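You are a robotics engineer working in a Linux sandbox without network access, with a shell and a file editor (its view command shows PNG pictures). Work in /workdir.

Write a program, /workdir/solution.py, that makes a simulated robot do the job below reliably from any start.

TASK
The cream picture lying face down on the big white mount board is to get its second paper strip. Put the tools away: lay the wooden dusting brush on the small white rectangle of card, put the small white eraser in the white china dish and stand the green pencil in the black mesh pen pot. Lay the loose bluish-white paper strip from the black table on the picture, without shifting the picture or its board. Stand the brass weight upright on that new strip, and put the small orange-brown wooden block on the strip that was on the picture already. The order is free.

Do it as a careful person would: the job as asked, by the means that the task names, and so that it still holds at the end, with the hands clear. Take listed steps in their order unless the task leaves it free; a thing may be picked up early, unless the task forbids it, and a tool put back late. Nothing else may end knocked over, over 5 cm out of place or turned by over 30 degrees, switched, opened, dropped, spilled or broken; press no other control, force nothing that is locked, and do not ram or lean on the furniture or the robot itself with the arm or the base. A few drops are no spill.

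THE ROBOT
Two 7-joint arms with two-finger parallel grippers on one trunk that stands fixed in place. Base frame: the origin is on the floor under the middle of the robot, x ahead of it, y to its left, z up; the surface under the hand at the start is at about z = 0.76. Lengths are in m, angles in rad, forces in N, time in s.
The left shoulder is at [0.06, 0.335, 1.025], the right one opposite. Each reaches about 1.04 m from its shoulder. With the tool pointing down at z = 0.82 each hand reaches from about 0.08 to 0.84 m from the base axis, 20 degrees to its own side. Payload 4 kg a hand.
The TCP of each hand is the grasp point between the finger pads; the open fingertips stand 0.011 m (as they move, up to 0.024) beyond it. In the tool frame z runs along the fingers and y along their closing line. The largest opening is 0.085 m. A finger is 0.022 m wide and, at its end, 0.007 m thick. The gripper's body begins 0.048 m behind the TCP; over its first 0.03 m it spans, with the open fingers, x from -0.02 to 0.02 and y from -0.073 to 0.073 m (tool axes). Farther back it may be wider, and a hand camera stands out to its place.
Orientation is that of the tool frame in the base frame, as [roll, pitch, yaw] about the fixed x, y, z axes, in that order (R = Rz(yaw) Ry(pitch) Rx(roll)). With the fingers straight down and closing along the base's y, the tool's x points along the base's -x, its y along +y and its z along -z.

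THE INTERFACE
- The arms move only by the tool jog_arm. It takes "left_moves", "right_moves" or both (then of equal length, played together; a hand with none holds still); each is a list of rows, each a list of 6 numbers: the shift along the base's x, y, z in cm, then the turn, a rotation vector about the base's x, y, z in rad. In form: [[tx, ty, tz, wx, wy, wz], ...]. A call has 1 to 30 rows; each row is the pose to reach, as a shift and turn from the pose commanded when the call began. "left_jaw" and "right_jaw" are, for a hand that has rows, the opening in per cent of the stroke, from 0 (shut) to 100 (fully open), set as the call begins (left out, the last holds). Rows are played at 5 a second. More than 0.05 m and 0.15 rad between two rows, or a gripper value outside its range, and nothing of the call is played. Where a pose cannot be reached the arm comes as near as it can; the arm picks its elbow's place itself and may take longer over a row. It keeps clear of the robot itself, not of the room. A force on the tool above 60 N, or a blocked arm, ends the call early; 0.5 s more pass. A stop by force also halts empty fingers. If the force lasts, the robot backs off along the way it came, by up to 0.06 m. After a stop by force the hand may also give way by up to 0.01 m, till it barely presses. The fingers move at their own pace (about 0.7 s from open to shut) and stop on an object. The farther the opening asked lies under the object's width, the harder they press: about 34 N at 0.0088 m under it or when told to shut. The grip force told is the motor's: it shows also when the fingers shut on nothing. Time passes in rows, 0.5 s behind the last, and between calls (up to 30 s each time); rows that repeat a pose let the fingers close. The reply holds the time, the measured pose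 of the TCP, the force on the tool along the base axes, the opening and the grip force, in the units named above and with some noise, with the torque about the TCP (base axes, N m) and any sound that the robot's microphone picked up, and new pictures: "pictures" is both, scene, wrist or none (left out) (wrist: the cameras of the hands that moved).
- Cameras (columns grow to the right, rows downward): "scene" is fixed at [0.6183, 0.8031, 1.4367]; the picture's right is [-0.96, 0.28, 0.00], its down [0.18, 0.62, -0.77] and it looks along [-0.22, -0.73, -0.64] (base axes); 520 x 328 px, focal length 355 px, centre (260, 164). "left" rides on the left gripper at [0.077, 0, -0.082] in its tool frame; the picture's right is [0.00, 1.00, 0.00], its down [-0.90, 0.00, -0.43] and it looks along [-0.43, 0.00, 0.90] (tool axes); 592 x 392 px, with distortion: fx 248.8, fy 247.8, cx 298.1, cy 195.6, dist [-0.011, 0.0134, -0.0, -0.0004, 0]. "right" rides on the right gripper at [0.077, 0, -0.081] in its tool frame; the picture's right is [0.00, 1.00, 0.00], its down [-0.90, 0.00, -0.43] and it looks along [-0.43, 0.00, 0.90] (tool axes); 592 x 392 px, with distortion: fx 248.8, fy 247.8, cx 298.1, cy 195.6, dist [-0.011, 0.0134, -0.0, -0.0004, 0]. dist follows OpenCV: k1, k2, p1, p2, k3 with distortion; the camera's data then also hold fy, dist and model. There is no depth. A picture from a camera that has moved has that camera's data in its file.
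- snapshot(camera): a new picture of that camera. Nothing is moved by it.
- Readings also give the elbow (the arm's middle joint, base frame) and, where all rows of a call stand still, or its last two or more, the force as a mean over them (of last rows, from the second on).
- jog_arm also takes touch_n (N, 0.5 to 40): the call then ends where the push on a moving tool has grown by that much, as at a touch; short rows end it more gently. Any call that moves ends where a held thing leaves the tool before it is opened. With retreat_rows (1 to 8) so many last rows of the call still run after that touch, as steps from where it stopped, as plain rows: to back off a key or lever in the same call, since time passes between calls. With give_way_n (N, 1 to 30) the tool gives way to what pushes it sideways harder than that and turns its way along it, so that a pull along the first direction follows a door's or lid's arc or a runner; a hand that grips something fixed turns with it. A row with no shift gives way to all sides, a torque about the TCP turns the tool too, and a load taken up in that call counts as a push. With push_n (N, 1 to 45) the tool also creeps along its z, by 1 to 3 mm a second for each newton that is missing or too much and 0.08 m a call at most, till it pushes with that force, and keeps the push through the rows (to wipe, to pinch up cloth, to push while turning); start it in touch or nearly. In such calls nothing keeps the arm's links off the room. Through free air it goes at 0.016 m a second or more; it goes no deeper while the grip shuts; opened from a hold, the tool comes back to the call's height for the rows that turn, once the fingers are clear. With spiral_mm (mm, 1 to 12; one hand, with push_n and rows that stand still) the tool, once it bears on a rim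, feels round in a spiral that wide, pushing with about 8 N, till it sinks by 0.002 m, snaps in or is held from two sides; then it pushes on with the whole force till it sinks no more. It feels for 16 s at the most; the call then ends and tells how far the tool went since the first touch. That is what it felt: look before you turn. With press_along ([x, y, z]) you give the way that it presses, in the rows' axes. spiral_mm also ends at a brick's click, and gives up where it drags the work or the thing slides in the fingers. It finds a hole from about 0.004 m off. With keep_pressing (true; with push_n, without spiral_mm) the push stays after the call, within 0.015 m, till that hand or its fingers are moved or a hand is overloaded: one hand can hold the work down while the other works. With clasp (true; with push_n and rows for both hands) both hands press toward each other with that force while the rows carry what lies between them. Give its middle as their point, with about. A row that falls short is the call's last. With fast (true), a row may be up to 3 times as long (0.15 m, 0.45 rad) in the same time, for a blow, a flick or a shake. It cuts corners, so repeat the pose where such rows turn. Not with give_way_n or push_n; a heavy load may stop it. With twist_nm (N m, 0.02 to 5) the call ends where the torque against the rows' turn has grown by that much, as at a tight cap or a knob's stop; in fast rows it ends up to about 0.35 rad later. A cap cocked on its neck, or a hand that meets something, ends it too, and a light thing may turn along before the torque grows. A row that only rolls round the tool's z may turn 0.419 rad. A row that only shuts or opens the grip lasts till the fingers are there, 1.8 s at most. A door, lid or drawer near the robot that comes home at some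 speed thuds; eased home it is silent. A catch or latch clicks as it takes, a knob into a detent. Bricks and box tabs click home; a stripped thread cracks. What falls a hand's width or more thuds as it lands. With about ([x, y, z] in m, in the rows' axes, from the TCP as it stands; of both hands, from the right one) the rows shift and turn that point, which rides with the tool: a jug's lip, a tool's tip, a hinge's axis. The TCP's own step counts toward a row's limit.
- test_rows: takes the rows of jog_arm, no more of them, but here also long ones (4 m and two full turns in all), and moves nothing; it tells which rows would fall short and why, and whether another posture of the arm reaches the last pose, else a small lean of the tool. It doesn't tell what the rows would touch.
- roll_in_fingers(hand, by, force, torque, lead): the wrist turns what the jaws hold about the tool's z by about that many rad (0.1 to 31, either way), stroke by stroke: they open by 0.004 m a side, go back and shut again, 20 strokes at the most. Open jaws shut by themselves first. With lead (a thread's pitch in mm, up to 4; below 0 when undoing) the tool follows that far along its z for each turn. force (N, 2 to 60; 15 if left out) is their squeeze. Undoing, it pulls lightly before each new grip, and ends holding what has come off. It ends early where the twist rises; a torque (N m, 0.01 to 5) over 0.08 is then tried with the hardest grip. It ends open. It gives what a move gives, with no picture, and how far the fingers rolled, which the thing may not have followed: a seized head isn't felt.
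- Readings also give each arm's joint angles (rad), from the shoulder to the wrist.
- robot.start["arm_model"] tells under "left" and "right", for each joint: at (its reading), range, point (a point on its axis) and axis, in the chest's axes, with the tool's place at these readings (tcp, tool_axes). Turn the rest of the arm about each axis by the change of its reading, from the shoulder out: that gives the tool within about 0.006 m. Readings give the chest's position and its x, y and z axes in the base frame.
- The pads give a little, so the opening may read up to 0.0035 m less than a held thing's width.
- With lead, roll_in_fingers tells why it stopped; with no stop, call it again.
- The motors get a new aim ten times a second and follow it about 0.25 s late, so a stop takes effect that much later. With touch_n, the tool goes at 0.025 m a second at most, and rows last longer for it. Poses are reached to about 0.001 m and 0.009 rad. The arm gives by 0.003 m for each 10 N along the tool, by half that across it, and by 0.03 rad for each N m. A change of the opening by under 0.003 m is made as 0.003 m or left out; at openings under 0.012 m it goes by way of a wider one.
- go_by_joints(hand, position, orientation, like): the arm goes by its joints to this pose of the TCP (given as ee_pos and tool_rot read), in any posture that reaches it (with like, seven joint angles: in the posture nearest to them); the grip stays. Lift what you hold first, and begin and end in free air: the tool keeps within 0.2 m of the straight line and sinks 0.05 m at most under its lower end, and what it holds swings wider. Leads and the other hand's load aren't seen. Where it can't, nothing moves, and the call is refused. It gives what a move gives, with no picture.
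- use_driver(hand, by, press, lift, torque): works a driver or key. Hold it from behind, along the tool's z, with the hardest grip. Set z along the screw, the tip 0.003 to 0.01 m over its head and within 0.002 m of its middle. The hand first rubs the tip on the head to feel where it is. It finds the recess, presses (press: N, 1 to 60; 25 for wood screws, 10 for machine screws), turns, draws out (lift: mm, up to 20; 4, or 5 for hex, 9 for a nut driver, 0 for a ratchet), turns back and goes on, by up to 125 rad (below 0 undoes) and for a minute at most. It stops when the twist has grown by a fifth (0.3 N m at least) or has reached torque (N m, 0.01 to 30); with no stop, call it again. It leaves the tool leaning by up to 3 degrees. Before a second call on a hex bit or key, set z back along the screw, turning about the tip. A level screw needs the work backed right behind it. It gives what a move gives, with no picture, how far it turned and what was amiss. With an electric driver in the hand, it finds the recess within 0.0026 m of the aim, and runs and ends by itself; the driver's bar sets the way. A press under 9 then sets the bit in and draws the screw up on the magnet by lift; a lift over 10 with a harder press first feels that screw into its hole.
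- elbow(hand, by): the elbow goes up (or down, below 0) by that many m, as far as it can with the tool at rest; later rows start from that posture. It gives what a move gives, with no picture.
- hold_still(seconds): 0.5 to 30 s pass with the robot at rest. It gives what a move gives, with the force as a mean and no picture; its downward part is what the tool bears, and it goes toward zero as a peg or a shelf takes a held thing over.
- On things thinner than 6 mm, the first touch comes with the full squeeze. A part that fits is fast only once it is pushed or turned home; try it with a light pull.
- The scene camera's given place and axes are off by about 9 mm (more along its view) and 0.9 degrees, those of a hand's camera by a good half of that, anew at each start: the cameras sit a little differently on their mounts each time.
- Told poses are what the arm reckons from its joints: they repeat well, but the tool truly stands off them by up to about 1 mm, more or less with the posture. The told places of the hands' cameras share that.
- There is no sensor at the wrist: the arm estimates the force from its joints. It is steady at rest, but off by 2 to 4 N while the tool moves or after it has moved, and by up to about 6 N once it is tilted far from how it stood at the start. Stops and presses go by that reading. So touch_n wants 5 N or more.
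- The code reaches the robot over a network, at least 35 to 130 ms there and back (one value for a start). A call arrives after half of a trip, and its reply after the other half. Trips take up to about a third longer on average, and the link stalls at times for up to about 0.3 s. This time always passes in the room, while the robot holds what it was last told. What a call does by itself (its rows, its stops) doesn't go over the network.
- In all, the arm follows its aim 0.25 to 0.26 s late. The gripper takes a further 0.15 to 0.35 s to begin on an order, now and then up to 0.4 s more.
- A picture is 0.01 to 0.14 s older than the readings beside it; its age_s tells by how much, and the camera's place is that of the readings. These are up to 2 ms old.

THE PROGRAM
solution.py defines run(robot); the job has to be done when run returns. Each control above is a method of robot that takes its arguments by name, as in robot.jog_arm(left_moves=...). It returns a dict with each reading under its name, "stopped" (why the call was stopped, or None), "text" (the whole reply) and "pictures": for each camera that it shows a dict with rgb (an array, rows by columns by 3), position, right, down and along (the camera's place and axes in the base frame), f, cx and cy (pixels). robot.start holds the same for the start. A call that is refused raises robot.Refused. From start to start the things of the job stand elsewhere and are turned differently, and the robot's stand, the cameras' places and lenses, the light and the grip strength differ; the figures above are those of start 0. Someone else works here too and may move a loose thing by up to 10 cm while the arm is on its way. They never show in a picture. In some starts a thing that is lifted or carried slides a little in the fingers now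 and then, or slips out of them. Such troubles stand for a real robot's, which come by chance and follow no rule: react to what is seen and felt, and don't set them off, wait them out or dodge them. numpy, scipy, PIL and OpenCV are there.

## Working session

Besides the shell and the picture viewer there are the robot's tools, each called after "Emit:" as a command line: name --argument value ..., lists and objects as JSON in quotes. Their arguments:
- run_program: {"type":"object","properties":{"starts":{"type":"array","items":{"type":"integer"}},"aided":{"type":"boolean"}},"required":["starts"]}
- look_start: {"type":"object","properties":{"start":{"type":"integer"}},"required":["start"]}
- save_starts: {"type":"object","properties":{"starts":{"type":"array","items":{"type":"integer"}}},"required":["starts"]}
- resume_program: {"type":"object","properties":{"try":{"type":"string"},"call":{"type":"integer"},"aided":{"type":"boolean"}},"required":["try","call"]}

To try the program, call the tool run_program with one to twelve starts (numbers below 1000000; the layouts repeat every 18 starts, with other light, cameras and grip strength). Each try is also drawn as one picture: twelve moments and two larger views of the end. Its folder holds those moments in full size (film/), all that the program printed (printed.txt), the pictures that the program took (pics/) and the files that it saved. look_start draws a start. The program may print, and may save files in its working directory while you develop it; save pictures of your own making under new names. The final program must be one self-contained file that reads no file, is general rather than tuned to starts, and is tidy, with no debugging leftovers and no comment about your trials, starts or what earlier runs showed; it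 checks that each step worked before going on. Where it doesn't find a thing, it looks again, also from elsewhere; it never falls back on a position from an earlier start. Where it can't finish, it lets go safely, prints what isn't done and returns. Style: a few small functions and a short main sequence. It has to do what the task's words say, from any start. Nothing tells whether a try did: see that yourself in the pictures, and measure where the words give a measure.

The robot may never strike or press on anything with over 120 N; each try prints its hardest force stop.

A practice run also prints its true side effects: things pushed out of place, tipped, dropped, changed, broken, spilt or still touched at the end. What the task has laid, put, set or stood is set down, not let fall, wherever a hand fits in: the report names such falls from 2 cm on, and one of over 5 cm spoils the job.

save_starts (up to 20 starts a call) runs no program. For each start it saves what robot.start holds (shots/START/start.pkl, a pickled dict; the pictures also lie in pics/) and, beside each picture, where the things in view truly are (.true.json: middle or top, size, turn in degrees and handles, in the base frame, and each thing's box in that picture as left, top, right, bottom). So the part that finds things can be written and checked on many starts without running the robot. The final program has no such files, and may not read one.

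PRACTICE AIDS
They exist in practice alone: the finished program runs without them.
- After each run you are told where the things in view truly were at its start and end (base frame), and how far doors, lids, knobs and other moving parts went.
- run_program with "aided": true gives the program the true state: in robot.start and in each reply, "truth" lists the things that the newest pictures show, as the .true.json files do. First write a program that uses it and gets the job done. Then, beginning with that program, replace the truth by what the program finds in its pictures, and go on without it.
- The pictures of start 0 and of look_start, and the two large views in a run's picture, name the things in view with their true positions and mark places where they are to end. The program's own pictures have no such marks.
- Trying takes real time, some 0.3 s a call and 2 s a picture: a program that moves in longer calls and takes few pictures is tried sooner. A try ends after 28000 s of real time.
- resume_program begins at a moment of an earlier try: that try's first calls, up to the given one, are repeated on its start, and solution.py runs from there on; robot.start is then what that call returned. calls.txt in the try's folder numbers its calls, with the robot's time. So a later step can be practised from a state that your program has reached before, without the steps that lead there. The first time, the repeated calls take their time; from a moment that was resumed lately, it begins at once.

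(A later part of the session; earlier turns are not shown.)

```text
truly, at the end (base frame, m): flat dusting brush middle [0.308, 0.27, 0.765], turned 0.0 degrees; mount board offcut middle [0.764, 0.229, 0.761], turned 61.0 degrees; eraser middle [0.348, 0.174, 0.767], turned 56.0 degrees; white china dish middle [0.363, -0.47, 0.781], turned 96.0 degrees; green pencil middle [0.634, 0.39, 0.764], turned -5.0 degrees; pen pot middle [0.723, 0.018, 0.809], turned 134.0 degrees; paper strip middle [0.33, -0.18, 0.76], its own corners [[0.302, -0.032, 0.76], [0.312, -0.329, 0.76], [0.358, -0.328, 0.761], [0.348, -0.031, 0.761]], 100% lying open; watercolour picture middle [0.375, 0.22, 0.761], its own corners [[0.287, 0.359, 0.762], [0.298, 0.076, 0.762], [0.462, 0.082, 0.762], [0.451, 0.365, 0.762]], 100% lying open; brass paper weight middle [0.609, 0.096, 0.782], turned 39.0 degrees; pine offcut middle [0.4, -0.02, 0.767], turned -94.0 degrees; picture's paper strip middle [0.432, 0.23, 0.762], its own corners [[0.403, 0.378, 0.763], [0.415, 0.081, 0.763], [0.462, 0.083, 0.762], [0.449, 0.38, 0.762]], 100% lying open; fourth length of tape middle [0.399, 0.568, 0.775], its own corners [[0.406, 0.584, 0.761], [0.399, 0.552, 0.761], [0.4, 0.551, 0.79], [0.407, 0.584, 0.79]], 19% lying open; opened tape roll middle [0.421, 0.564, 0.775], turned -90.0 degrees; third length of tape middle [0.414, 0.542, 0.775], its own corners [[0.4, 0.551, 0.761], [0.43, 0.54, 0.761], [0.431, 0.541, 0.79], [0.4, 0.55, 0.79]], 18% lying open; second length of tape middle [0.442, 0.554, 0.775], its own corners [[0.431, 0.54, 0.761], [0.445, 0.573, 0.761], [0.446, 0.569, 0.79], [0.432, 0.541, 0.79]], 19% lying open; bone folder middle [0.325, -0.7, 0.763], turned 78.0 degrees
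truly, parts that move: near turn button turns from 0 (shut) to 90 (open) degrees: 0 at the start, 0 to 0 on the way, 0 at the end; left turn button turns from 0 (shut) to 90 (open) degrees: 0 at the start, 0 to 0 on the way, 0 at the end; right turn button turns from 0 (shut) to 90 (open) degrees: 0 at the start, 0 to 0 on the way, 0 at the end
46 Trying again to lay the second strip on the picture: no hand can draw the strip to its place.
67 Trying again to lay the second strip on the picture: no hand can draw the strip to its place.
82 Trying again to lay the second strip on the picture: no hand can draw the strip to its place.
96 Trying again to lay the second strip on the picture: no hand can draw the strip to its place.
111 Trying again to lay the second strip on the picture: no hand can draw the strip to its place.
126 Trying again to lay the second strip on the picture: no hand can draw the strip to its place.
141 Trying again to lay the second strip on the picture: no hand can draw the strip to its place.
155 Trying again to lay the second strip on the picture: no hand can draw the strip to its place.
170 Could not lay the second strip on the picture: it went wrong too often.
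170 Trying again to lay the second strip on the picture: no hand can draw the strip to its place.
185 Trying again to lay the second strip on the picture: no hand can draw the strip to its place.
199 Trying again to lay the second strip on the picture: no hand can draw the strip to its place.
214 Trying again to lay the second strip on the picture: no hand can draw the strip to its place.
229 Trying again to lay the second strip on the picture: no hand can draw the strip to its place.
243 Trying again to lay the second strip on the picture: no hand can draw the strip to its place.
258 Trying again to lay the second strip on the picture: no hand can draw the strip to its place.
273 Trying again to lay the second strip on the picture: no hand can draw the strip to its place.
287 Could not lay the second strip on the picture: it went wrong too often.
291 Not done: lay the second strip on the picture.
291 END picture 0 board 0 old 0 strip top 2

start 47: the program ran to its end; ended at 264 s after 112 calls; force stops 0; side effects: none; picture: runs/034_start47/film.png
truly, at the start (base frame, m): flat dusting brush middle [0.408, 0.22, 0.765], turned 0.0 degrees; mount board offcut middle [0.874, 0.273, 0.761], turned -30.0 degrees; eraser middle [0.462, 0.141, 0.767], turned -106.0 degrees; white china dish middle [0.54, -0.24, 0.781], turned 104.0 degrees; green pencil middle [0.688, 0.231, 0.764], turned 1.0 degrees; pen pot middle [0.813, 0.035, 0.809], turned 114.0 degrees; paper strip middle [0.43, -0.23, 0.76], its own corners [[0.402, -0.082, 0.76], [0.412, -0.379, 0.76], [0.458, -0.378, 0.761], [0.448, -0.081, 0.761]], 100% lying open; watercolour picture middle [0.475, 0.17, 0.761], its own corners [[0.387, 0.309, 0.762], [0.398, 0.026, 0.762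], [0.562, 0.032, 0.762], [0.551, 0.315, 0.762]], 100% lying open; brass paper weight middle [0.684, 0.127, 0.782], turned 33.0 degrees; pine offcut middle [0.665, -0.003, 0.767], turned -140.0 degrees; picture's paper strip middle [0.532, 0.18, 0.762], its own corners [[0.503, 0.328, 0.763], [0.515, 0.031, 0.763], [0.561, 0.033, 0.762], [0.549, 0.33, 0.762]], 100% lying open; white mount board middle [0.476, 0.168, 0.761], turned -88.0 degrees; third length of tape middle [0.514, 0.492, 0.775], its own corners [[0.5, 0.501, 0.761], [0.53, 0.49, 0.761], [0.531, 0.491, 0.79], [0.5, 0.5, 0.79]], 18% lying open; fourth length of tape middle [0.499, 0.518, 0.775], its own corners [[0.506, 0.534, 0.761], [0.499, 0.502, 0.761], [0.5, 0.501, 0.79], [0.507, 0.534, 0.79]], 19% lying open; second length of tape middle [0.542, 0.504, 0.775], its own corners [[0.531, 0.49, 0.761], [0.545, 0.523, 0.761], [0.546, 0.519, 0.79], [0.532, 0.491, 0.79]], 19% lying open; opened tape roll middle [0.521, 0.514, 0.775], turned -90.0 degrees
truly, at the end (base frame, m): flat dusting brush middle [0.408, 0.22, 0.765], turned 0.0 degrees; mount board offcut middle [0.874, 0.273, 0.761], turned -30.0 degrees; eraser middle [0.462, 0.141, 0.767], turned -106.0 degrees; white china dish middle [0.54, -0.24, 0.781], turned 104.0 degrees; green pencil middle [0.688, 0.231, 0.764], turned 1.0 degrees; pen pot middle [0.813, 0.035, 0.809], turned 114.0 degrees; paper strip middle [0.43, -0.23, 0.76], its own corners [[0.402, -0.082, 0.76], [0.412, -0.379, 0.76], [0.458, -0.378, 0.761], [0.448, -0.081, 0.761]], 100% lying open; watercolour picture middle [0.475, 0.17, 0.761], its own corners [[0.387, 0.309, 0.762], [0.398, 0.026, 0.762], [0.562, 0.032, 0.762], [0.551, 0.315, 0.762]], 100% lying open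; brass paper weight middle [0.684, 0.127, 0.782], turned 33.0 degrees; pine offcut middle [0.665, -0.003, 0.767], turned -140.0 degrees; picture's paper strip middle [0.532, 0.18, 0.762], its own corners [[0.503, 0.328, 0.763], [0.515, 0.031, 0.763], [0.561, 0.033, 0.762], [0.549, 0.33, 0.762]], 100% lying open; fourth length of tape middle [0.499, 0.518, 0.775], its own corners [[0.506, 0.534, 0.761], [0.499, 0.502, 0.761], [0.5, 0.501, 0.79], [0.507, 0.534, 0.79]], 19% lying open; opened tape roll middle [0.521, 0.514, 0.775], turned -90.0 degrees; third length of tape middle [0.514, 0.492, 0.775], its own corners [[0.5, 0.501, 0.761], [0.53, 0.49, 0.761], [0.531, 0.491, 0.79], [0.5, 0.5, 0.79]], 18% lying open; second length of tape middle [0.542, 0.504, 0.775], its own corners [[0.531, 0.49, 0.761], [0.545, 0.523, 0.761], [0.546, 0.519, 0.79], [0.532, 0.491, 0.79]], 19% lying open; bone folder middle [0.425, -0.75, 0.763], turned 78.0 degrees
truly, parts that move: near turn button turns from 0 (shut) to 90 (open) degrees: 0 at the start, 0 to 0 on the way, 0 at the end; left turn button turns from 0 (shut) to 90 (open) degrees: 0 at the start, 0 to 0 on the way, 0 at the end
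45 Trying again to lay the second strip on the picture: no hand can draw the strip to its place.
65 Trying again to lay the second strip on the picture: no hand can draw the strip to its place.
78 Trying again to lay the second strip on the picture: no hand can draw the strip to its place.
91 Trying again to lay the second strip on the picture: no hand can draw the strip to its place.
104 Trying again to lay the second strip on the picture: no hand can draw the strip to its place.
117 Trying again to lay the second strip on the picture: no hand can draw the strip to its place.
130 Trying again to lay the second strip on the picture: no hand can draw the strip to its place.
143 Trying again to lay the second strip on the picture: no hand can draw the strip to its place.
156 Could not lay the second strip on the picture: it went wrong too often.
156 Trying again to lay the second strip on the picture: no hand can draw the strip to its place.
169 Trying again to lay the second strip on the picture: no hand can draw the strip to its place.
182 Trying again to lay the second strip on the picture: no hand can draw the strip to its place.
195 Trying again to lay the second strip on the picture: no hand can draw the strip to its place.
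208 Trying again to lay the second strip on the picture: no hand can draw the strip to its place.
221 Trying again to lay the second strip on the picture: no hand can draw the strip to its place.
234 Trying again to lay the second strip on the picture: no hand can draw the strip to its place.
247 Trying again to lay the second strip on the picture: no hand can draw the strip to its place.
260 Could not lay the second strip on the picture: it went wrong too often.
264 Not done: lay the second strip on the picture.
264 END picture 0 board 0 old 0 strip top 2

start 48: the program ran to its end; ended at 284 s after 113 calls; force stops 0; side effects: none; picture: runs/034_start48/film.png
truly, at the start (base frame, m): flat dusting brush middle [0.308, 0.32, 0.765], turned 0.0 degrees; mount board offcut middle [0.655, 0.326, 0.761], turned 99.0 degrees; eraser middle [0.345, 0.238, 0.767], turned -109.0 degrees; white china dish middle [0.443, -0.252, 0.781], turned 3.0 degrees; green pencil middle [0.688, 0.452, 0.764], turned -159.0 degrees; pen pot middle [0.78, 0.081, 0.809], turned 88.0 degrees; paper strip middle [0.33, -0.13, 0.76], its own corners [[0.302, 0.018, 0.76], [0.312, -0.279, 0.76], [0.358, -0.278, 0.761], [0.348, 0.019, 0.761]], 100% lying open; watercolour picture middle [0.375, 0.27, 0.761], its own corners [[0.287, 0.409, 0.762], [0.298, 0.126, 0.762], [0.462, 0.132, 0.762], [0.451, 0.415, 0.762]], 100% lying open; brass paper weight middle [0.412, 0.046, 0.782], turned -167.0 degrees; pine offcut middle [0.616, 0.186, 0.767], turned 87.0 degrees; picture's paper strip middle [0.432, 0.28, 0.762], its own corners [[0.403, 0.428, 0.763], [0.415, 0.131, 0.763], [0.462, 0.133, 0.762], [0.449, 0.43, 0.762]], 100% lying open; white mount board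 middle [0.376, 0.268, 0.761], turned -88.0 degrees; third length of tape middle [0.414, 0.592, 0.775], its own corners [[0.4, 0.601, 0.761], [0.43, 0.59, 0.761], [0.431, 0.591, 0.79], [0.4, 0.6, 0.79]], 18% lying open; near turn button middle [0.541, -0.233, 0.792], turned to 0.0 degrees (shut 0.0, open 90.0); second length of tape middle [0.442, 0.604, 0.775], its own corners [[0.431, 0.59, 0.761], [0.445, 0.623, 0.761], [0.446, 0.619, 0.79], [0.432, 0.591, 0.79]], 19% lying open; opened tape roll middle [0.421, 0.614, 0.775], turned -90.0 degrees
truly, at the end (base frame, m): flat dusting brush middle [0.308, 0.32, 0.765], turned 0.0 degrees; mount board offcut middle [0.655, 0.326, 0.761], turned 99.0 degrees; eraser middle [0.345, 0.238, 0.767], turned -109.0 degrees; white china dish middle [0.443, -0.252, 0.781], turned 3.0 degrees; green pencil middle [0.688, 0.452, 0.764], turned -159.0 degrees; pen pot middle [0.78, 0.081, 0.809], turned 88.0 degrees; paper strip middle [0.33, -0.13, 0.76], its own corners [[0.302, 0.018, 0.76], [0.312, -0.279, 0.76], [0.358, -0.278, 0.761], [0.348, 0.019, 0.761]], 100% lying open; watercolour picture middle [0.375, 0.27, 0.761], its own corners [[0.287, 0.409, 0.762], [0.298, 0.126, 0.762], [0.462, 0.132, 0.762], [0.451, 0.415, 0.762]], 100% lying open; brass paper weight middle [0.412, 0.046, 0.782], turned -167.0 degrees; pine offcut middle [0.616, 0.186, 0.767], turned 87.0 degrees; picture's paper strip middle [0.432, 0.28, 0.762], its own corners [[0.403, 0.428, 0.763], [0.415, 0.131, 0.763], [0.462, 0.133, 0.762], [0.449, 0.43, 0.762]], 100% lying open; third length of tape middle [0.414, 0.592, 0.775], its own corners [[0.4, 0.601, 0.761], [0.43, 0.59, 0.761], [0.431, 0.591, 0.79], [0.4, 0.6, 0.79]], 18% lying open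; opened tape roll middle [0.421, 0.614, 0.775], turned -90.0 degrees; second length of tape middle [0.442, 0.604, 0.775], its own corners [[0.431, 0.59, 0.761], [0.445, 0.623, 0.761], [0.446, 0.619, 0.79], [0.432, 0.591, 0.79]], 19% lying open; bone folder middle [0.325, -0.65, 0.763], turned 78.0 degrees; aluminium ruler middle [0.572, 0.533, 0.764], turned -88.0 degrees
truly, parts that move: near turn button turns from 0 (shut) to 90 (open) degrees: 0 at the start, 0 to 0 on the way, 0 at the end; right turn button turns from 0 (shut) to 90 (open) degrees: 0 at the start, 0 to 0 on the way, 0 at the end; left turn button turns from 0 (shut) to 90 (open) degrees: 0 at the start, 0 to 0 on the way, 0 at the end
44 Trying again to lay the second strip on the picture: no hand can draw the strip to its place.
64 Trying again to lay the second strip on the picture: no hand can draw the strip to its place.
78 Trying again to lay the second strip on the picture: no hand can draw the strip to its place.
92 Trying again to lay the second strip on the picture: no hand can draw the strip to its place.
107 Trying again to lay the second strip on the picture: no hand can draw the strip to its place.
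121 Trying again to lay the second strip on the picture: no hand can draw the strip to its place.
135 Trying again to lay the second strip on the picture: no hand can draw the strip to its place.
150 Trying again to lay the second strip on the picture: no hand can draw the strip to its place.
164 Could not lay the second strip on the picture: it went wrong too often.
164 Trying again to lay the second strip on the picture: no hand can draw the strip to its place.
178 Trying again to lay the second strip on the picture: no hand can draw the strip to its place.
193 Trying again to lay the second strip on the picture: no hand can draw the strip to its place.
207 Trying again to lay the second strip on the picture: no hand can draw the strip to its place.
222 Trying again to lay the second strip on the picture: no hand can draw the strip to its place.
236 Trying again to lay the second strip on the picture: no hand can draw the strip to its place.
251 Trying again to lay the second strip on the picture: no hand can draw the strip to its place.
265 Trying again to lay the second strip on the picture: no hand can draw the strip to its place.
280 Could not lay the second strip on the picture: it went wrong too often.
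284 Not done: lay the second strip on the picture.
284 END picture 0 board 0 old 0 strip top 2

start 49: the program ran to its end; ended at 334 s after 144 calls; force stops 0; side effects: none; picture: runs/034_start49/film.png
truly, at the start (base frame, m): flat dusting brush middle [0.308, 0.32, 0.765], turned 0.0 degrees; mount board offcut middle [0.642, 0.267, 0.761], turned 100.0 degrees; eraser middle [0.37, 0.195, 0.767], turned 98.0 degrees; white china dish middle [0.278, -0.365, 0.781], turned 5.0 degrees; green pencil middle [0.768, 0.415, 0.764], turned -147.0 degrees; pen pot middle [0.768, 0.121, 0.809], turned -60.0 degrees; paper strip middle [0.33, -0.13, 0.76], its own corners [[0.302, 0.018, 0.76], [0.312, -0.279, 0.76], [0.358, -0.278, 0.761], [0.348, 0.019, 0.761]], 100% lying open; watercolour picture middle [0.375, 0.27, 0.761], its own corners [[0.287, 0.409, 0.762], [0.298, 0.126, 0.762], [0.462, 0.132, 0.762], [0.451, 0.415, 0.762]], 100% lying open; brass paper weight middle [0.476, -0.042, 0.782], turned 104.0 degrees; pine offcut middle [0.501, 0.028, 0.767], turned 1.0 degrees; picture's paper strip middle [0.432, 0.28, 0.762], its own corners [[0.403, 0.428, 0.763], [0.415, 0.131, 0.763], [0.462, 0.133, 0.762], [0.449, 0.43, 0.762]], 100% lying open; near turn button middle [0.541, -0.233, 0.792], turned to 0.0 degrees (shut 0.0, open 90.0); left turn button middle [0.653, -0.031, 0.792], turned to 0.0 degrees (shut 0.0, open 90.0); filler sheet middle [0.665, -0.221, 0.785], its own corners [[0.57, -0.066, 0.785], [0.57, -0.376, 0.785], [0.76, -0.376, 0.785], [0.76, -0.066, 0.785]], 100% lying open; white window mat middle [0.665, -0.221, 0.784], turned -90.0 degrees; pine picture frame middle [0.665, -0.221, 0.775], turned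 -90.0 degrees
truly, at the end (base frame, m): flat dusting brush middle [0.308, 0.32, 0.765], turned 0.0 degrees; mount board offcut middle [0.642, 0.267, 0.761], turned 100.0 degrees; eraser middle [0.37, 0.195, 0.767], turned 98.0 degrees; white china dish middle [0.278, -0.365, 0.781], turned 5.0 degrees; green pencil middle [0.768, 0.415, 0.764], turned -147.0 degrees; pen pot middle [0.768, 0.121, 0.809], turned -60.0 degrees; paper strip middle [0.33, -0.13, 0.76], its own corners [[0.302, 0.018, 0.76], [0.312, -0.279, 0.76], [0.358, -0.278, 0.761], [0.348, 0.019, 0.761]], 100% lying open; watercolour picture middle [0.375, 0.27, 0.761], its own corners [[0.287, 0.409, 0.762], [0.298, 0.126, 0.762], [0.462, 0.132, 0.762], [0.451, 0.415, 0.762]], 100% lying open; brass paper weight middle [0.476, -0.042, 0.782], turned 104.0 degrees; pine offcut middle [0.501, 0.028, 0.767], turned 1.0 degrees; picture's paper strip middle [0.432, 0.28, 0.762], its own corners [[0.403, 0.428, 0.763], [0.415, 0.131, 0.763], [0.462, 0.133, 0.762], [0.449, 0.43, 0.762]], 100% lying open; third length of tape middle [0.414, 0.592, 0.775], its own corners [[0.4, 0.601, 0.761], [0.43, 0.59, 0.761], [0.431, 0.591, 0.79], [0.4, 0.6, 0.79]], 18% lying open; fourth length of tape middle [0.399, 0.618, 0.775], its own corners [[0.406, 0.634, 0.761], [0.399, 0.602, 0.761], [0.4, 0.601, 0.79], [0.407, 0.634, 0.79]], 19% lying open; opened tape roll middle [0.421, 0.614, 0.775], turned -90.0 degrees; second length of tape middle [0.442, 0.604, 0.775], its own corners [[0.431, 0.59, 0.761], [0.445, 0.623, 0.761], [0.446, 0.619, 0.79], [0.432, 0.591, 0.79]], 19% lying open; first length of tape middle [0.427, 0.633, 0.776], its own corners [[0.445, 0.623, 0.761], [0.406, 0.634, 0.764], [0.405,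 0.634, 0.79], [0.445, 0.619, 0.79]], 18% lying open
truly, parts that move: near turn button turns from 0 (shut) to 90 (open) degrees: 0 at the start, 0 to 0 on the way, 0 at the end; left turn button turns from 0 (shut) to 90 (open) degrees: 0 at the start, 0 to 0 on the way, 0 at the end; right turn button turns from 0 (shut) to 90 (open) degrees: 0 at the start, 0 to 0 on the way, 0 at the end; far turn button turns from 0 (shut) to 90 (open) degrees: 0 at the start, 0 to 0 on the way, 0 at the end
101 Trying again to lay the second strip on the picture: no hand can draw the strip to its place.
120 Trying again to lay the second strip on the picture: no hand can draw the strip to its place.
134 Trying again to lay the second strip on the picture: no hand can draw the strip to its place.
148 Trying again to lay the second strip on the picture: no hand can draw the strip to its place.
162 Trying again to lay the second strip on the picture: no hand can draw the strip to its place.
176 Trying again to lay the second strip on the picture: no hand can draw the strip to its place.
190 Trying again to lay the second strip on the picture: no hand can draw the strip to its place.
204 Trying again to lay the second strip on the picture: no hand can draw the strip to its place.
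218 Could not lay the second strip on the picture: it went wrong too often.
218 Trying again to lay the second strip on the picture: no hand can draw the strip to its place.
232 Trying again to lay the second strip on the picture: no hand can draw the strip to its place.
246 Trying again to lay the second strip on the picture: no hand can draw the strip to its place.
260 Trying again to lay the second strip on the picture: no hand can draw the strip to its place.
274 Trying again to lay the second strip on the picture: no hand can draw the strip to its place.
288 Trying again to lay the second strip on the picture: no hand can draw the strip to its place.
302 Trying again to lay the second strip on the picture: no hand can draw the strip to its place.
316 Trying again to lay the second strip on the picture: no hand can draw the strip to its place.
330 Could not lay the second strip on the picture: it went wrong too often.
334 Not done: lay the second strip on the picture.
334 END picture 0 board 0 old 0 strip top 2

start 50: the program ran to its end; ended at 272 s after 112 calls; force stops 0; side effects: none; picture: runs/034_start50/film.png
truly, at the start (base frame, m): flat dusting brush middle [0.358, 0.42, 0.765], turned 0.0 degrees; mount board offcut middle [0.828, 0.417, 0.761], turned -155.0 degrees; eraser middle [0.387, 0.277, 0.767], turned -68.0 degrees; white china dish middle [0.481, -0.173, 0.781], turned -91.0 degrees; green pencil middle [0.598, 0.495, 0.764], turned -112.0 degrees; pen pot middle [0.827, 0.241, 0.809], turned -170.0 degrees; paper strip middle [0.38, -0.03, 0.76], its own corners [[0.352, 0.118, 0.76], [0.362, -0.179, 0.76], [0.408, -0.178, 0.761], [0.398, 0.119, 0.761]], 100% lying open; watercolour picture middle [0.425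, 0.37, 0.761], its own corners [[0.337, 0.509, 0.762], [0.348, 0.226, 0.762], [0.512, 0.232, 0.762], [0.501, 0.515, 0.762]], 100% lying open; brass paper weight middle [0.521, 0.111, 0.782], turned 84.0 degrees; pine offcut middle [0.667, 0.333, 0.767], turned 103.0 degrees; picture's paper strip middle [0.482, 0.38, 0.762], its own corners [[0.453, 0.528, 0.763], [0.465, 0.231, 0.763], [0.512, 0.233, 0.762], [0.499, 0.53, 0.762]], 100% lying open; near turn button middle [0.591, -0.133, 0.792], turned to 0.0 degrees (shut 0.0, open 90.0); white mount board middle [0.426, 0.368, 0.761], turned -88.0 degrees; left turn button middle [0.703, 0.069, 0.792], turned to 0.0 degrees (shut 0.0, open 90.0); third length of tape middle [0.464, 0.692, 0.775], its own corners [[0.45, 0.701, 0.761], [0.481, 0.69, 0.761], [0.481, 0.691, 0.79], [0.45, 0.7, 0.79]], 18% lying open
truly, at the end (base frame, m): flat dusting brush middle [0.358, 0.42, 0.765], turned 0.0 degrees; mount board offcut middle [0.828, 0.417, 0.761], turned -155.0 degrees; eraser middle [0.387, 0.277, 0.767], turned -68.0 degrees; white china dish middle [0.481, -0.173, 0.781], turned -91.0 degrees; green pencil middle [0.598, 0.495, 0.764], turned -112.0 degrees; pen pot middle [0.827, 0.241, 0.809], turned -170.0 degrees; paper strip middle [0.38, -0.03, 0.76], its own corners [[0.352, 0.118, 0.76], [0.362, -0.179, 0.76], [0.408, -0.178, 0.761], [0.398, 0.119, 0.761]], 100% lying open; watercolour picture middle [0.425, 0.37, 0.761], its own corners [[0.337, 0.509, 0.762], [0.348, 0.226, 0.762], [0.512, 0.232, 0.762], [0.501, 0.515, 0.762]], 100% lying open; brass paper weight middle [0.521, 0.111, 0.782], turned 84.0 degrees; pine offcut middle [0.667, 0.333, 0.767], turned 103.0 degrees; picture's paper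 strip middle [0.482, 0.38, 0.762], its own corners [[0.453, 0.528, 0.763], [0.465, 0.231, 0.763], [0.512, 0.233, 0.762], [0.499, 0.53, 0.762]], 100% lying open; bone folder middle [0.375, -0.55, 0.763], turned 78.0 degrees; third length of tape middle [0.464, 0.692, 0.775], its own corners [[0.45, 0.701, 0.761], [0.481, 0.69, 0.761], [0.481, 0.691, 0.79], [0.45, 0.7, 0.79]], 18% lying open; opened tape roll middle [0.471, 0.714, 0.775], turned -90.0 degrees; white mount board middle [0.426, 0.368, 0.761], turned -88.0 degrees; aluminium ruler middle [0.622, 0.633, 0.764], turned -88.0 degrees
truly, parts that move: near turn button turns from 0 (shut) to 90 (open) degrees: 0 at the start, 0 to 0 on the way, 0 at the end; left turn button turns from 0 (shut) to 90 (open) degrees: 0 at the start, 0 to 0 on the way, 0 at the end; right turn button turns from 0 (shut) to 90 (open) degrees: 0 at the start, 0 to 0 on the way, 0 at the end
46 Trying again to lay the second strip on the picture: no hand can draw the strip to its place.
67 Trying again to lay the second strip on the picture: no hand can draw the strip to its place.
80 Trying again to lay the second strip on the picture: no hand can draw the strip to its place.
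94 Trying again to lay the second strip on the picture: no hand can draw the strip to its place.
107 Trying again to lay the second strip on the picture: no hand can draw the strip to its place.
120 Trying again to lay the second strip on the picture: no hand can draw the strip to its place.
134 Trying again to lay the second strip on the picture: no hand can draw the strip to its place.
147 Trying again to lay the second strip on the picture: no hand can draw the strip to its place.
160 Could not lay the second strip on the picture: it went wrong too often.
160 Trying again to lay the second strip on the picture: no hand can draw the strip to its place.
174 Trying again to lay the second strip on the picture: no hand can draw the strip to its place.
187 Trying again to lay the second strip on the picture: no hand can draw the strip to its place.
200 Trying again to lay the second strip on the picture: no hand can draw the strip to its place.
214 Trying again to lay the second strip on the picture: no hand can draw the strip to its place.
227 Trying again to lay the second strip on the picture: no hand can draw the strip to its place.
241 Trying again to lay the second strip on the picture: no hand can draw the strip to its place.
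254 Trying again to lay the second strip on the picture: no hand can draw the strip to its place.
267 Could not lay the second strip on the picture: it went wrong too often.
272 Not done: lay the second strip on the picture.
272 END picture 0 board 0 old 0 strip top 2

start 51: the program ran to its end; ended at 272 s after 112 calls; force stops 0; side effects: none; picture: runs/034_start51/film.png
truly, at the start (base frame, m): flat dusting brush middle [0.358, 0.32, 0.765], turned 0.0 degrees; mount board offcut middle [0.816, 0.329, 0.761], turned -74.0 degrees; eraser middle [0.425, 0.256, 0.767], turned 179.0 degrees; white china dish middle [0.48, -0.198, 0.781], turned 172.0 degrees; green pencil middle [0.728, 0.45, 0.764], turned 5.0 degrees; pen pot middle [0.835, 0.094, 0.809], turned 150.0 degrees; paper strip middle [0.38, -0.13, 0.76], its own corners [[0.352, 0.018, 0.76], [0.362, -0.279, 0.76], [0.408, -0.278, 0.761], [0.398, 0.019, 0.761]], 100% lying open; watercolour picture middle [0.425, 0.27, 0.761], its own corners [[0.337, 0.409, 0.762], [0.348, 0.126, 0.762], [0.512, 0.132, 0.762], [0.501, 0.415, 0.762]], 100% lying open; brass paper weight middle [0.586, 0.063, 0.782], turned 124.0 degrees; pine offcut middle [0.745, 0.176, 0.767], turned 75.0 degrees; picture's paper strip middle [0.482, 0.28, 0.762], its own corners [[0.453, 0.428, 0.763], [0.465, 0.131, 0.763], [0.512, 0.133, 0.762], [0.499, 0.43, 0.762]], 100% lying open; white mount board middle [0.426, 0.268, 0.761], turned -88.0 degrees; third length of tape middle [0.464, 0.592, 0.775], its own corners [[0.45, 0.601, 0.761], [0.48, 0.59, 0.761], [0.481, 0.591, 0.79], [0.45, 0.6, 0.79]], 18% lying open; aluminium ruler middle [0.622, 0.533, 0.764], turned -88.0 degrees; second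 length of tape middle [0.492, 0.604, 0.775], its own corners [[0.481, 0.59, 0.761], [0.495, 0.623, 0.761], [0.496, 0.619, 0.79], [0.482, 0.591, 0.79]], 19% lying open; opened tape roll middle [0.471, 0.614, 0.775], turned -90.0 degrees
truly, at the end (base frame, m): flat dusting brush middle [0.358, 0.32, 0.765], turned 0.0 degrees; mount board offcut middle [0.816, 0.329, 0.761], turned -74.0 degrees; eraser middle [0.425, 0.256, 0.767], turned 179.0 degrees; white china dish middle [0.48, -0.198, 0.781], turned 172.0 degrees; green pencil middle [0.728, 0.45, 0.764], turned 5.0 degrees; pen pot middle [0.835, 0.094, 0.809], turned 150.0 degrees; paper strip middle [0.38, -0.13, 0.76], its own corners [[0.352, 0.018, 0.76], [0.362, -0.279, 0.76], [0.408, -0.278, 0.761], [0.398, 0.019, 0.761]], 100% lying open; watercolour picture middle [0.425, 0.27, 0.761], its own corners [[0.337, 0.409, 0.762], [0.348, 0.126, 0.762], [0.512, 0.132, 0.762], [0.501, 0.415, 0.762]], 100% lying open; brass paper weight middle [0.586, 0.063, 0.782], turned 124.0 degrees; pine offcut middle [0.745, 0.176, 0.767], turned 75.0 degrees; picture's paper strip middle [0.482, 0.28, 0.762], its own corners [[0.453, 0.428, 0.763], [0.465, 0.131, 0.763], [0.512, 0.133, 0.762], [0.499, 0.43, 0.762]], 100% lying open; fourth length of tape middle [0.449, 0.618, 0.775], its own corners [[0.456, 0.634, 0.761], [0.449, 0.602, 0.761], [0.45, 0.601, 0.79], [0.457, 0.634, 0.79]], 19% lying open; third length of tape middle [0.464, 0.592, 0.775], its own corners [[0.45, 0.601, 0.761], [0.48, 0.59, 0.761], [0.481, 0.591, 0.79], [0.45, 0.6, 0.79]], 18% lying open; opened tape roll middle [0.471, 0.614, 0.775], turned -90.0 degrees; second length of tape middle [0.492, 0.604, 0.775], its own corners [[0.481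, 0.59, 0.761], [0.495, 0.623, 0.761], [0.496, 0.619, 0.79], [0.482, 0.591, 0.79]], 19% lying open; bone folder middle [0.375, -0.65, 0.763], turned 78.0 degrees
truly, parts that move: near turn button turns from 0 (shut) to 90 (open) degrees: 0 at the start, 0 to 0 on the way, 0 at the end; left turn button turns from 0 (shut) to 90 (open) degrees: 0 at the start, 0 to 0 on the way, 0 at the end; right turn button turns from 0 (shut) to 90 (open) degrees: 0 at the start, 0 to 0 on the way, 0 at the end
46 Trying again to lay the second strip on the picture: no hand can draw the strip to its place.
66 Trying again to lay the second strip on the picture: no hand can draw the strip to its place.
80 Trying again to lay the second strip on the picture: no hand can draw the strip to its place.
93 Trying again to lay the second strip on the picture: no hand can draw the strip to its place.
106 Trying again to lay the second strip on the picture: no hand can draw the strip to its place.
120 Trying again to lay the second strip on the picture: no hand can draw the strip to its place.
133 Trying again to lay the second strip on the picture: no hand can draw the strip to its place.
147 Trying again to lay the second strip on the picture: no hand can draw the strip to its place.
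160 Could not lay the second strip on the picture: it went wrong too often.
160 Trying again to lay the second strip on the picture: no hand can draw the strip to its place.
174 Trying again to lay the second strip on the picture: no hand can draw the strip to its place.
187 Trying again to lay the second strip on the picture: no hand can draw the strip to its place.
201 Trying again to lay the second strip on the picture: no hand can draw the strip to its place.
214 Trying again to lay the second strip on the picture: no hand can draw the strip to its place.
228 Trying again to lay the second strip on the picture: no hand can draw the strip to its place.
241 Trying again to lay the second strip on the picture: no hand can draw the strip to its place.
255 Trying again to lay the second strip on the picture: no hand can draw the strip to its place.
268 Could not lay the second strip on the picture: it went wrong too often.
272 Not done: lay the second strip on the picture.
272 END picture 0 board 0 old 0 strip top 2
```

```bash
cd /workdir; awk '$1>66 && $1<112' runs/034_start52/log.txt | cut -c1-220
```

```text
  66.1 #20 go_by_joints r 0 {} [0.426, -0.1802, 0.9687] w0.0850 F [0, -1, 4] q [0.4, 0.3, -0.0, 1.8, 0.0, 1.1, 0.0] 
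  66.1 #21   locate second strip None [0.4279, -0.1799] yaw 92 err -2.1 0.1
  66.1 #21   locate loose strip moved 0.0019 score 0.86 [0.4295, -0.1801] yaw 92 err -0.5 -0.1
  66.1 #21   locate board None [0.4746, 0.2184] yaw 92 err -1.4 0.4
  66.1 #21 PRINT Trying again to lay the second strip on the picture: no hand can draw the strip to its place.
  69.7 #22 go_by_joints r 0 {} [0.4026, -0.5849, 1.0248] w0.0850 F [1, 1, 2] q [-0.6, 0.3, 0.0, 1.6, -0.0, 1.3, 0.1] 
  72.7 #23 go_by_joints l 0 {} [0.4324, 0.23, 0.9647] w0.0850 F [-1, 1, 0] q [0.2, 0.1, -0.0, 2.0, -0.0, 0.8, 0.0] 
  72.7 #24   locate board moved 0.0020 score 0.71 [0.4763, 0.2187] yaw 92 err 0.3 0.7
  75.9 #25 go_by_joints l 0 {} [0.4001, 0.5861, 1.0251] w0.0850 F [-1, 0, 0] q [-0.6, 0.3, 0.0, 1.6, -0.0, 1.3, 0.1] 
  79.2 #26 go_by_joints r 0 {} [0.4273, -0.1809, 0.9689] w0.0850 F [1, -1, 3] q [0.4, 0.3, -0.0, 1.8, 0.0, 1.1, 0.0] 
  79.2 #27   locate second strip moved 0.1269 score 0.42 [0.4274, -0.0569] yaw 90 err -2.6 123.1
  79.2 #27   locate board None [0.4763, 0.2187] yaw 92 err 0.3 0.7
  81.3 #28 go_by_joints r 0 {} [0.4283, -0.1652, 0.9421] w0.0850 F [0, 0, 2] q [0.4, 0.3, 0.0, 1.8, -0.0, 1.0, -0.4] 
  83.2 #30 jog_arm r 6 {'right_jaw': 100.0} [0.4274, -0.1648, 0.8312] w0.0850 F [-1, 0, 3] q [0.4, 0.5, 0.0, 2.0, -0.0, 0.6, -0.4] 
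  84.2 #32 jog_arm r 1 {'right_jaw': 100.0} [0.4289, -0.1646, 0.8224] w0.0850 F [-1, 1, 2] q [0.4, 0.5, 0.0, 2.0, -0.0, 0.6, -0.4] 
  86.6 #33 jog_arm r 9 {'touch_n': 8} [0.4277, -0.1655, 0.7784] w0.0850 F [-1, -1, 4] q [0.4, 0.6, 0.0, 2.0, -0.0, 0.5, -0.4] 
  88.6 #34 jog_arm r 8 {'touch_n': 5} [0.4282, -0.1649, 0.7717] w0.0850 F [-1, 0, 4] q [0.4, 0.7, 0.0, 2.0, -0.0, 0.5, -0.4] stopped in row 7 (right hand): the force on the tool changed by as much as was asked; the 
  89.6 #35 jog_arm r 2 {'push_n': 8} [0.4283, -0.1647, 0.7717] w0.0850 F [-1, -1, 7] q [0.4, 0.7, 0.0, 2.0, -0.0, 0.5, -0.4] 
  91.9 #36 jog_arm r 6 {'push_n': 8, 'right_jaw': 76.5} [0.4297, -0.1657, 0.7781] w0.0651 F [-1, -3, 8] q [0.4, 0.6, 0.0, 2.0, -0.0, 0.5, -0.4] 
  91.9 #36    truth paper strip [0.43, -0.18, 0.76] -> [0.431, -0.18, 0.764] yaw None None tilt None 0.785
  93.1 #37 jog_arm r 3 {'push_n': 6} [0.4297, -0.1653, 0.7794] w0.0647 F [-1, -3, 8] q [0.4, 0.6, -0.0, 2.0, -0.0, 0.5, -0.3] 
  95.0 #38 jog_arm r 5 {'push_n': 6, 'right_jaw': 68.2} [0.4296, -0.1659, 0.7818] w0.0550 F [-1, -3, 6] q [0.4, 0.6, -0.0, 2.0, -0.0, 0.5, -0.3] 
  96.2 #39 jog_arm r 3 {'push_n': 6} [0.4295, -0.166, 0.7832] w0.0550 F [-2, -3, 6] q [0.3, 0.6, -0.1, 2.0, -0.1, 0.5, -0.3] 
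  96.2 #39    truth paper strip [0.431, -0.18, 0.764] -> [0.431, -0.178, 0.765] yaw None None tilt None 0.793
  98.0 #40 jog_arm r 5 {'push_n': 6, 'right_jaw': 58.5} [0.4292, -0.1661, 0.7843] w0.0484 F [-1, -2, 6] q [0.3, 0.6, -0.1, 2.0, -0.1, 0.5, -0.3] 
  99.3 #41 jog_arm r 4 {} [0.4285, -0.1644, 0.7969] w0.0476 F [-1, 0, 1] q [0.4, 0.6, 0.0, 2.0, -0.0, 0.6, -0.4] 
  99.3 #41    truth paper strip [0.431, -0.178, 0.765] -> [0.431, -0.178, 0.771] yaw None None tilt None 0.808
 101.9 #42 jog_arm r 10 {} [0.4281, -0.276, 0.8024] w0.0476 F [0, 2, 3] q [0.1, 0.5, -0.0, 2.1, -0.0, 0.5, -0.1] 
 101.9 #42    truth paper strip [0.431, -0.178, 0.771] -> [0.43, -0.276, 0.779] yaw None None tilt None 0.825
 103.2 #43 jog_arm r 4 {} [0.4294, -0.2758, 0.7903] w0.0476 F [0, 0, 3] q [0.1, 0.6, -0.0, 2.1, -0.0, 0.5, -0.1] 
 103.2 #43    truth paper strip [0.43, -0.276, 0.779] -> [0.431, -0.274, 0.774] yaw None None tilt None 0.817
 104.6 #44 jog_arm r 1 {'right_jaw': 100.0} [0.4302, -0.2755, 0.7902] w0.0850 F [0, 0, 3] q [0.1, 0.6, -0.0, 2.1, -0.0, 0.5, -0.1] 
 104.6 #44    truth paper strip [0.431, -0.274, 0.774] -> [0.431, -0.268, 0.782] yaw None None tilt None 0.825
 106.2 #45 jog_arm r 5 {} [0.4293, -0.2759, 0.8308] w0.0850 F [0, -1, 0] q [0.1, 0.5, -0.0, 2.1, -0.0, 0.6, -0.1] 
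 106.2 #45    truth paper strip [0.431, -0.268, 0.782] -> [0.43, -0.276, 0.806] yaw None None tilt None 0.856
 107.3 #46 jog_arm r 3 {} [0.4294, -0.2757, 0.9426] w0.0850 F [0, 0, 0] q [0.1, 0.3, -0.0, 1.9, -0.0, 1.0, -0.1] 
 107.3 #46    truth paper strip [0.43, -0.276, 0.806] -> [0.418, -0.242, 0.762] yaw None None tilt None 0.772
 108.8 #47 go_by_joints r 0 {} [0.4268, -0.1686, 0.9692] w0.0850 F [-1, -1, 1] q [0.4, 0.3, -0.0, 1.8, 0.0, 1.1, 0.0] 
 108.8 #48   locate second strip None [0.4285, -0.1679] yaw 90 err 10.5 74.1
 108.8 #48   locate loose strip moved 0.0921 score 0.70 [0.4169, -0.2423] yaw 97 err -1.1 -0.3
 108.8 #48   locate board None [0.4763, 0.2187] yaw 92 err 0.3 0.7
 108.8 #48 PRINT Trying again to lay the second strip on the picture: no hand can draw the strip to its place.
```

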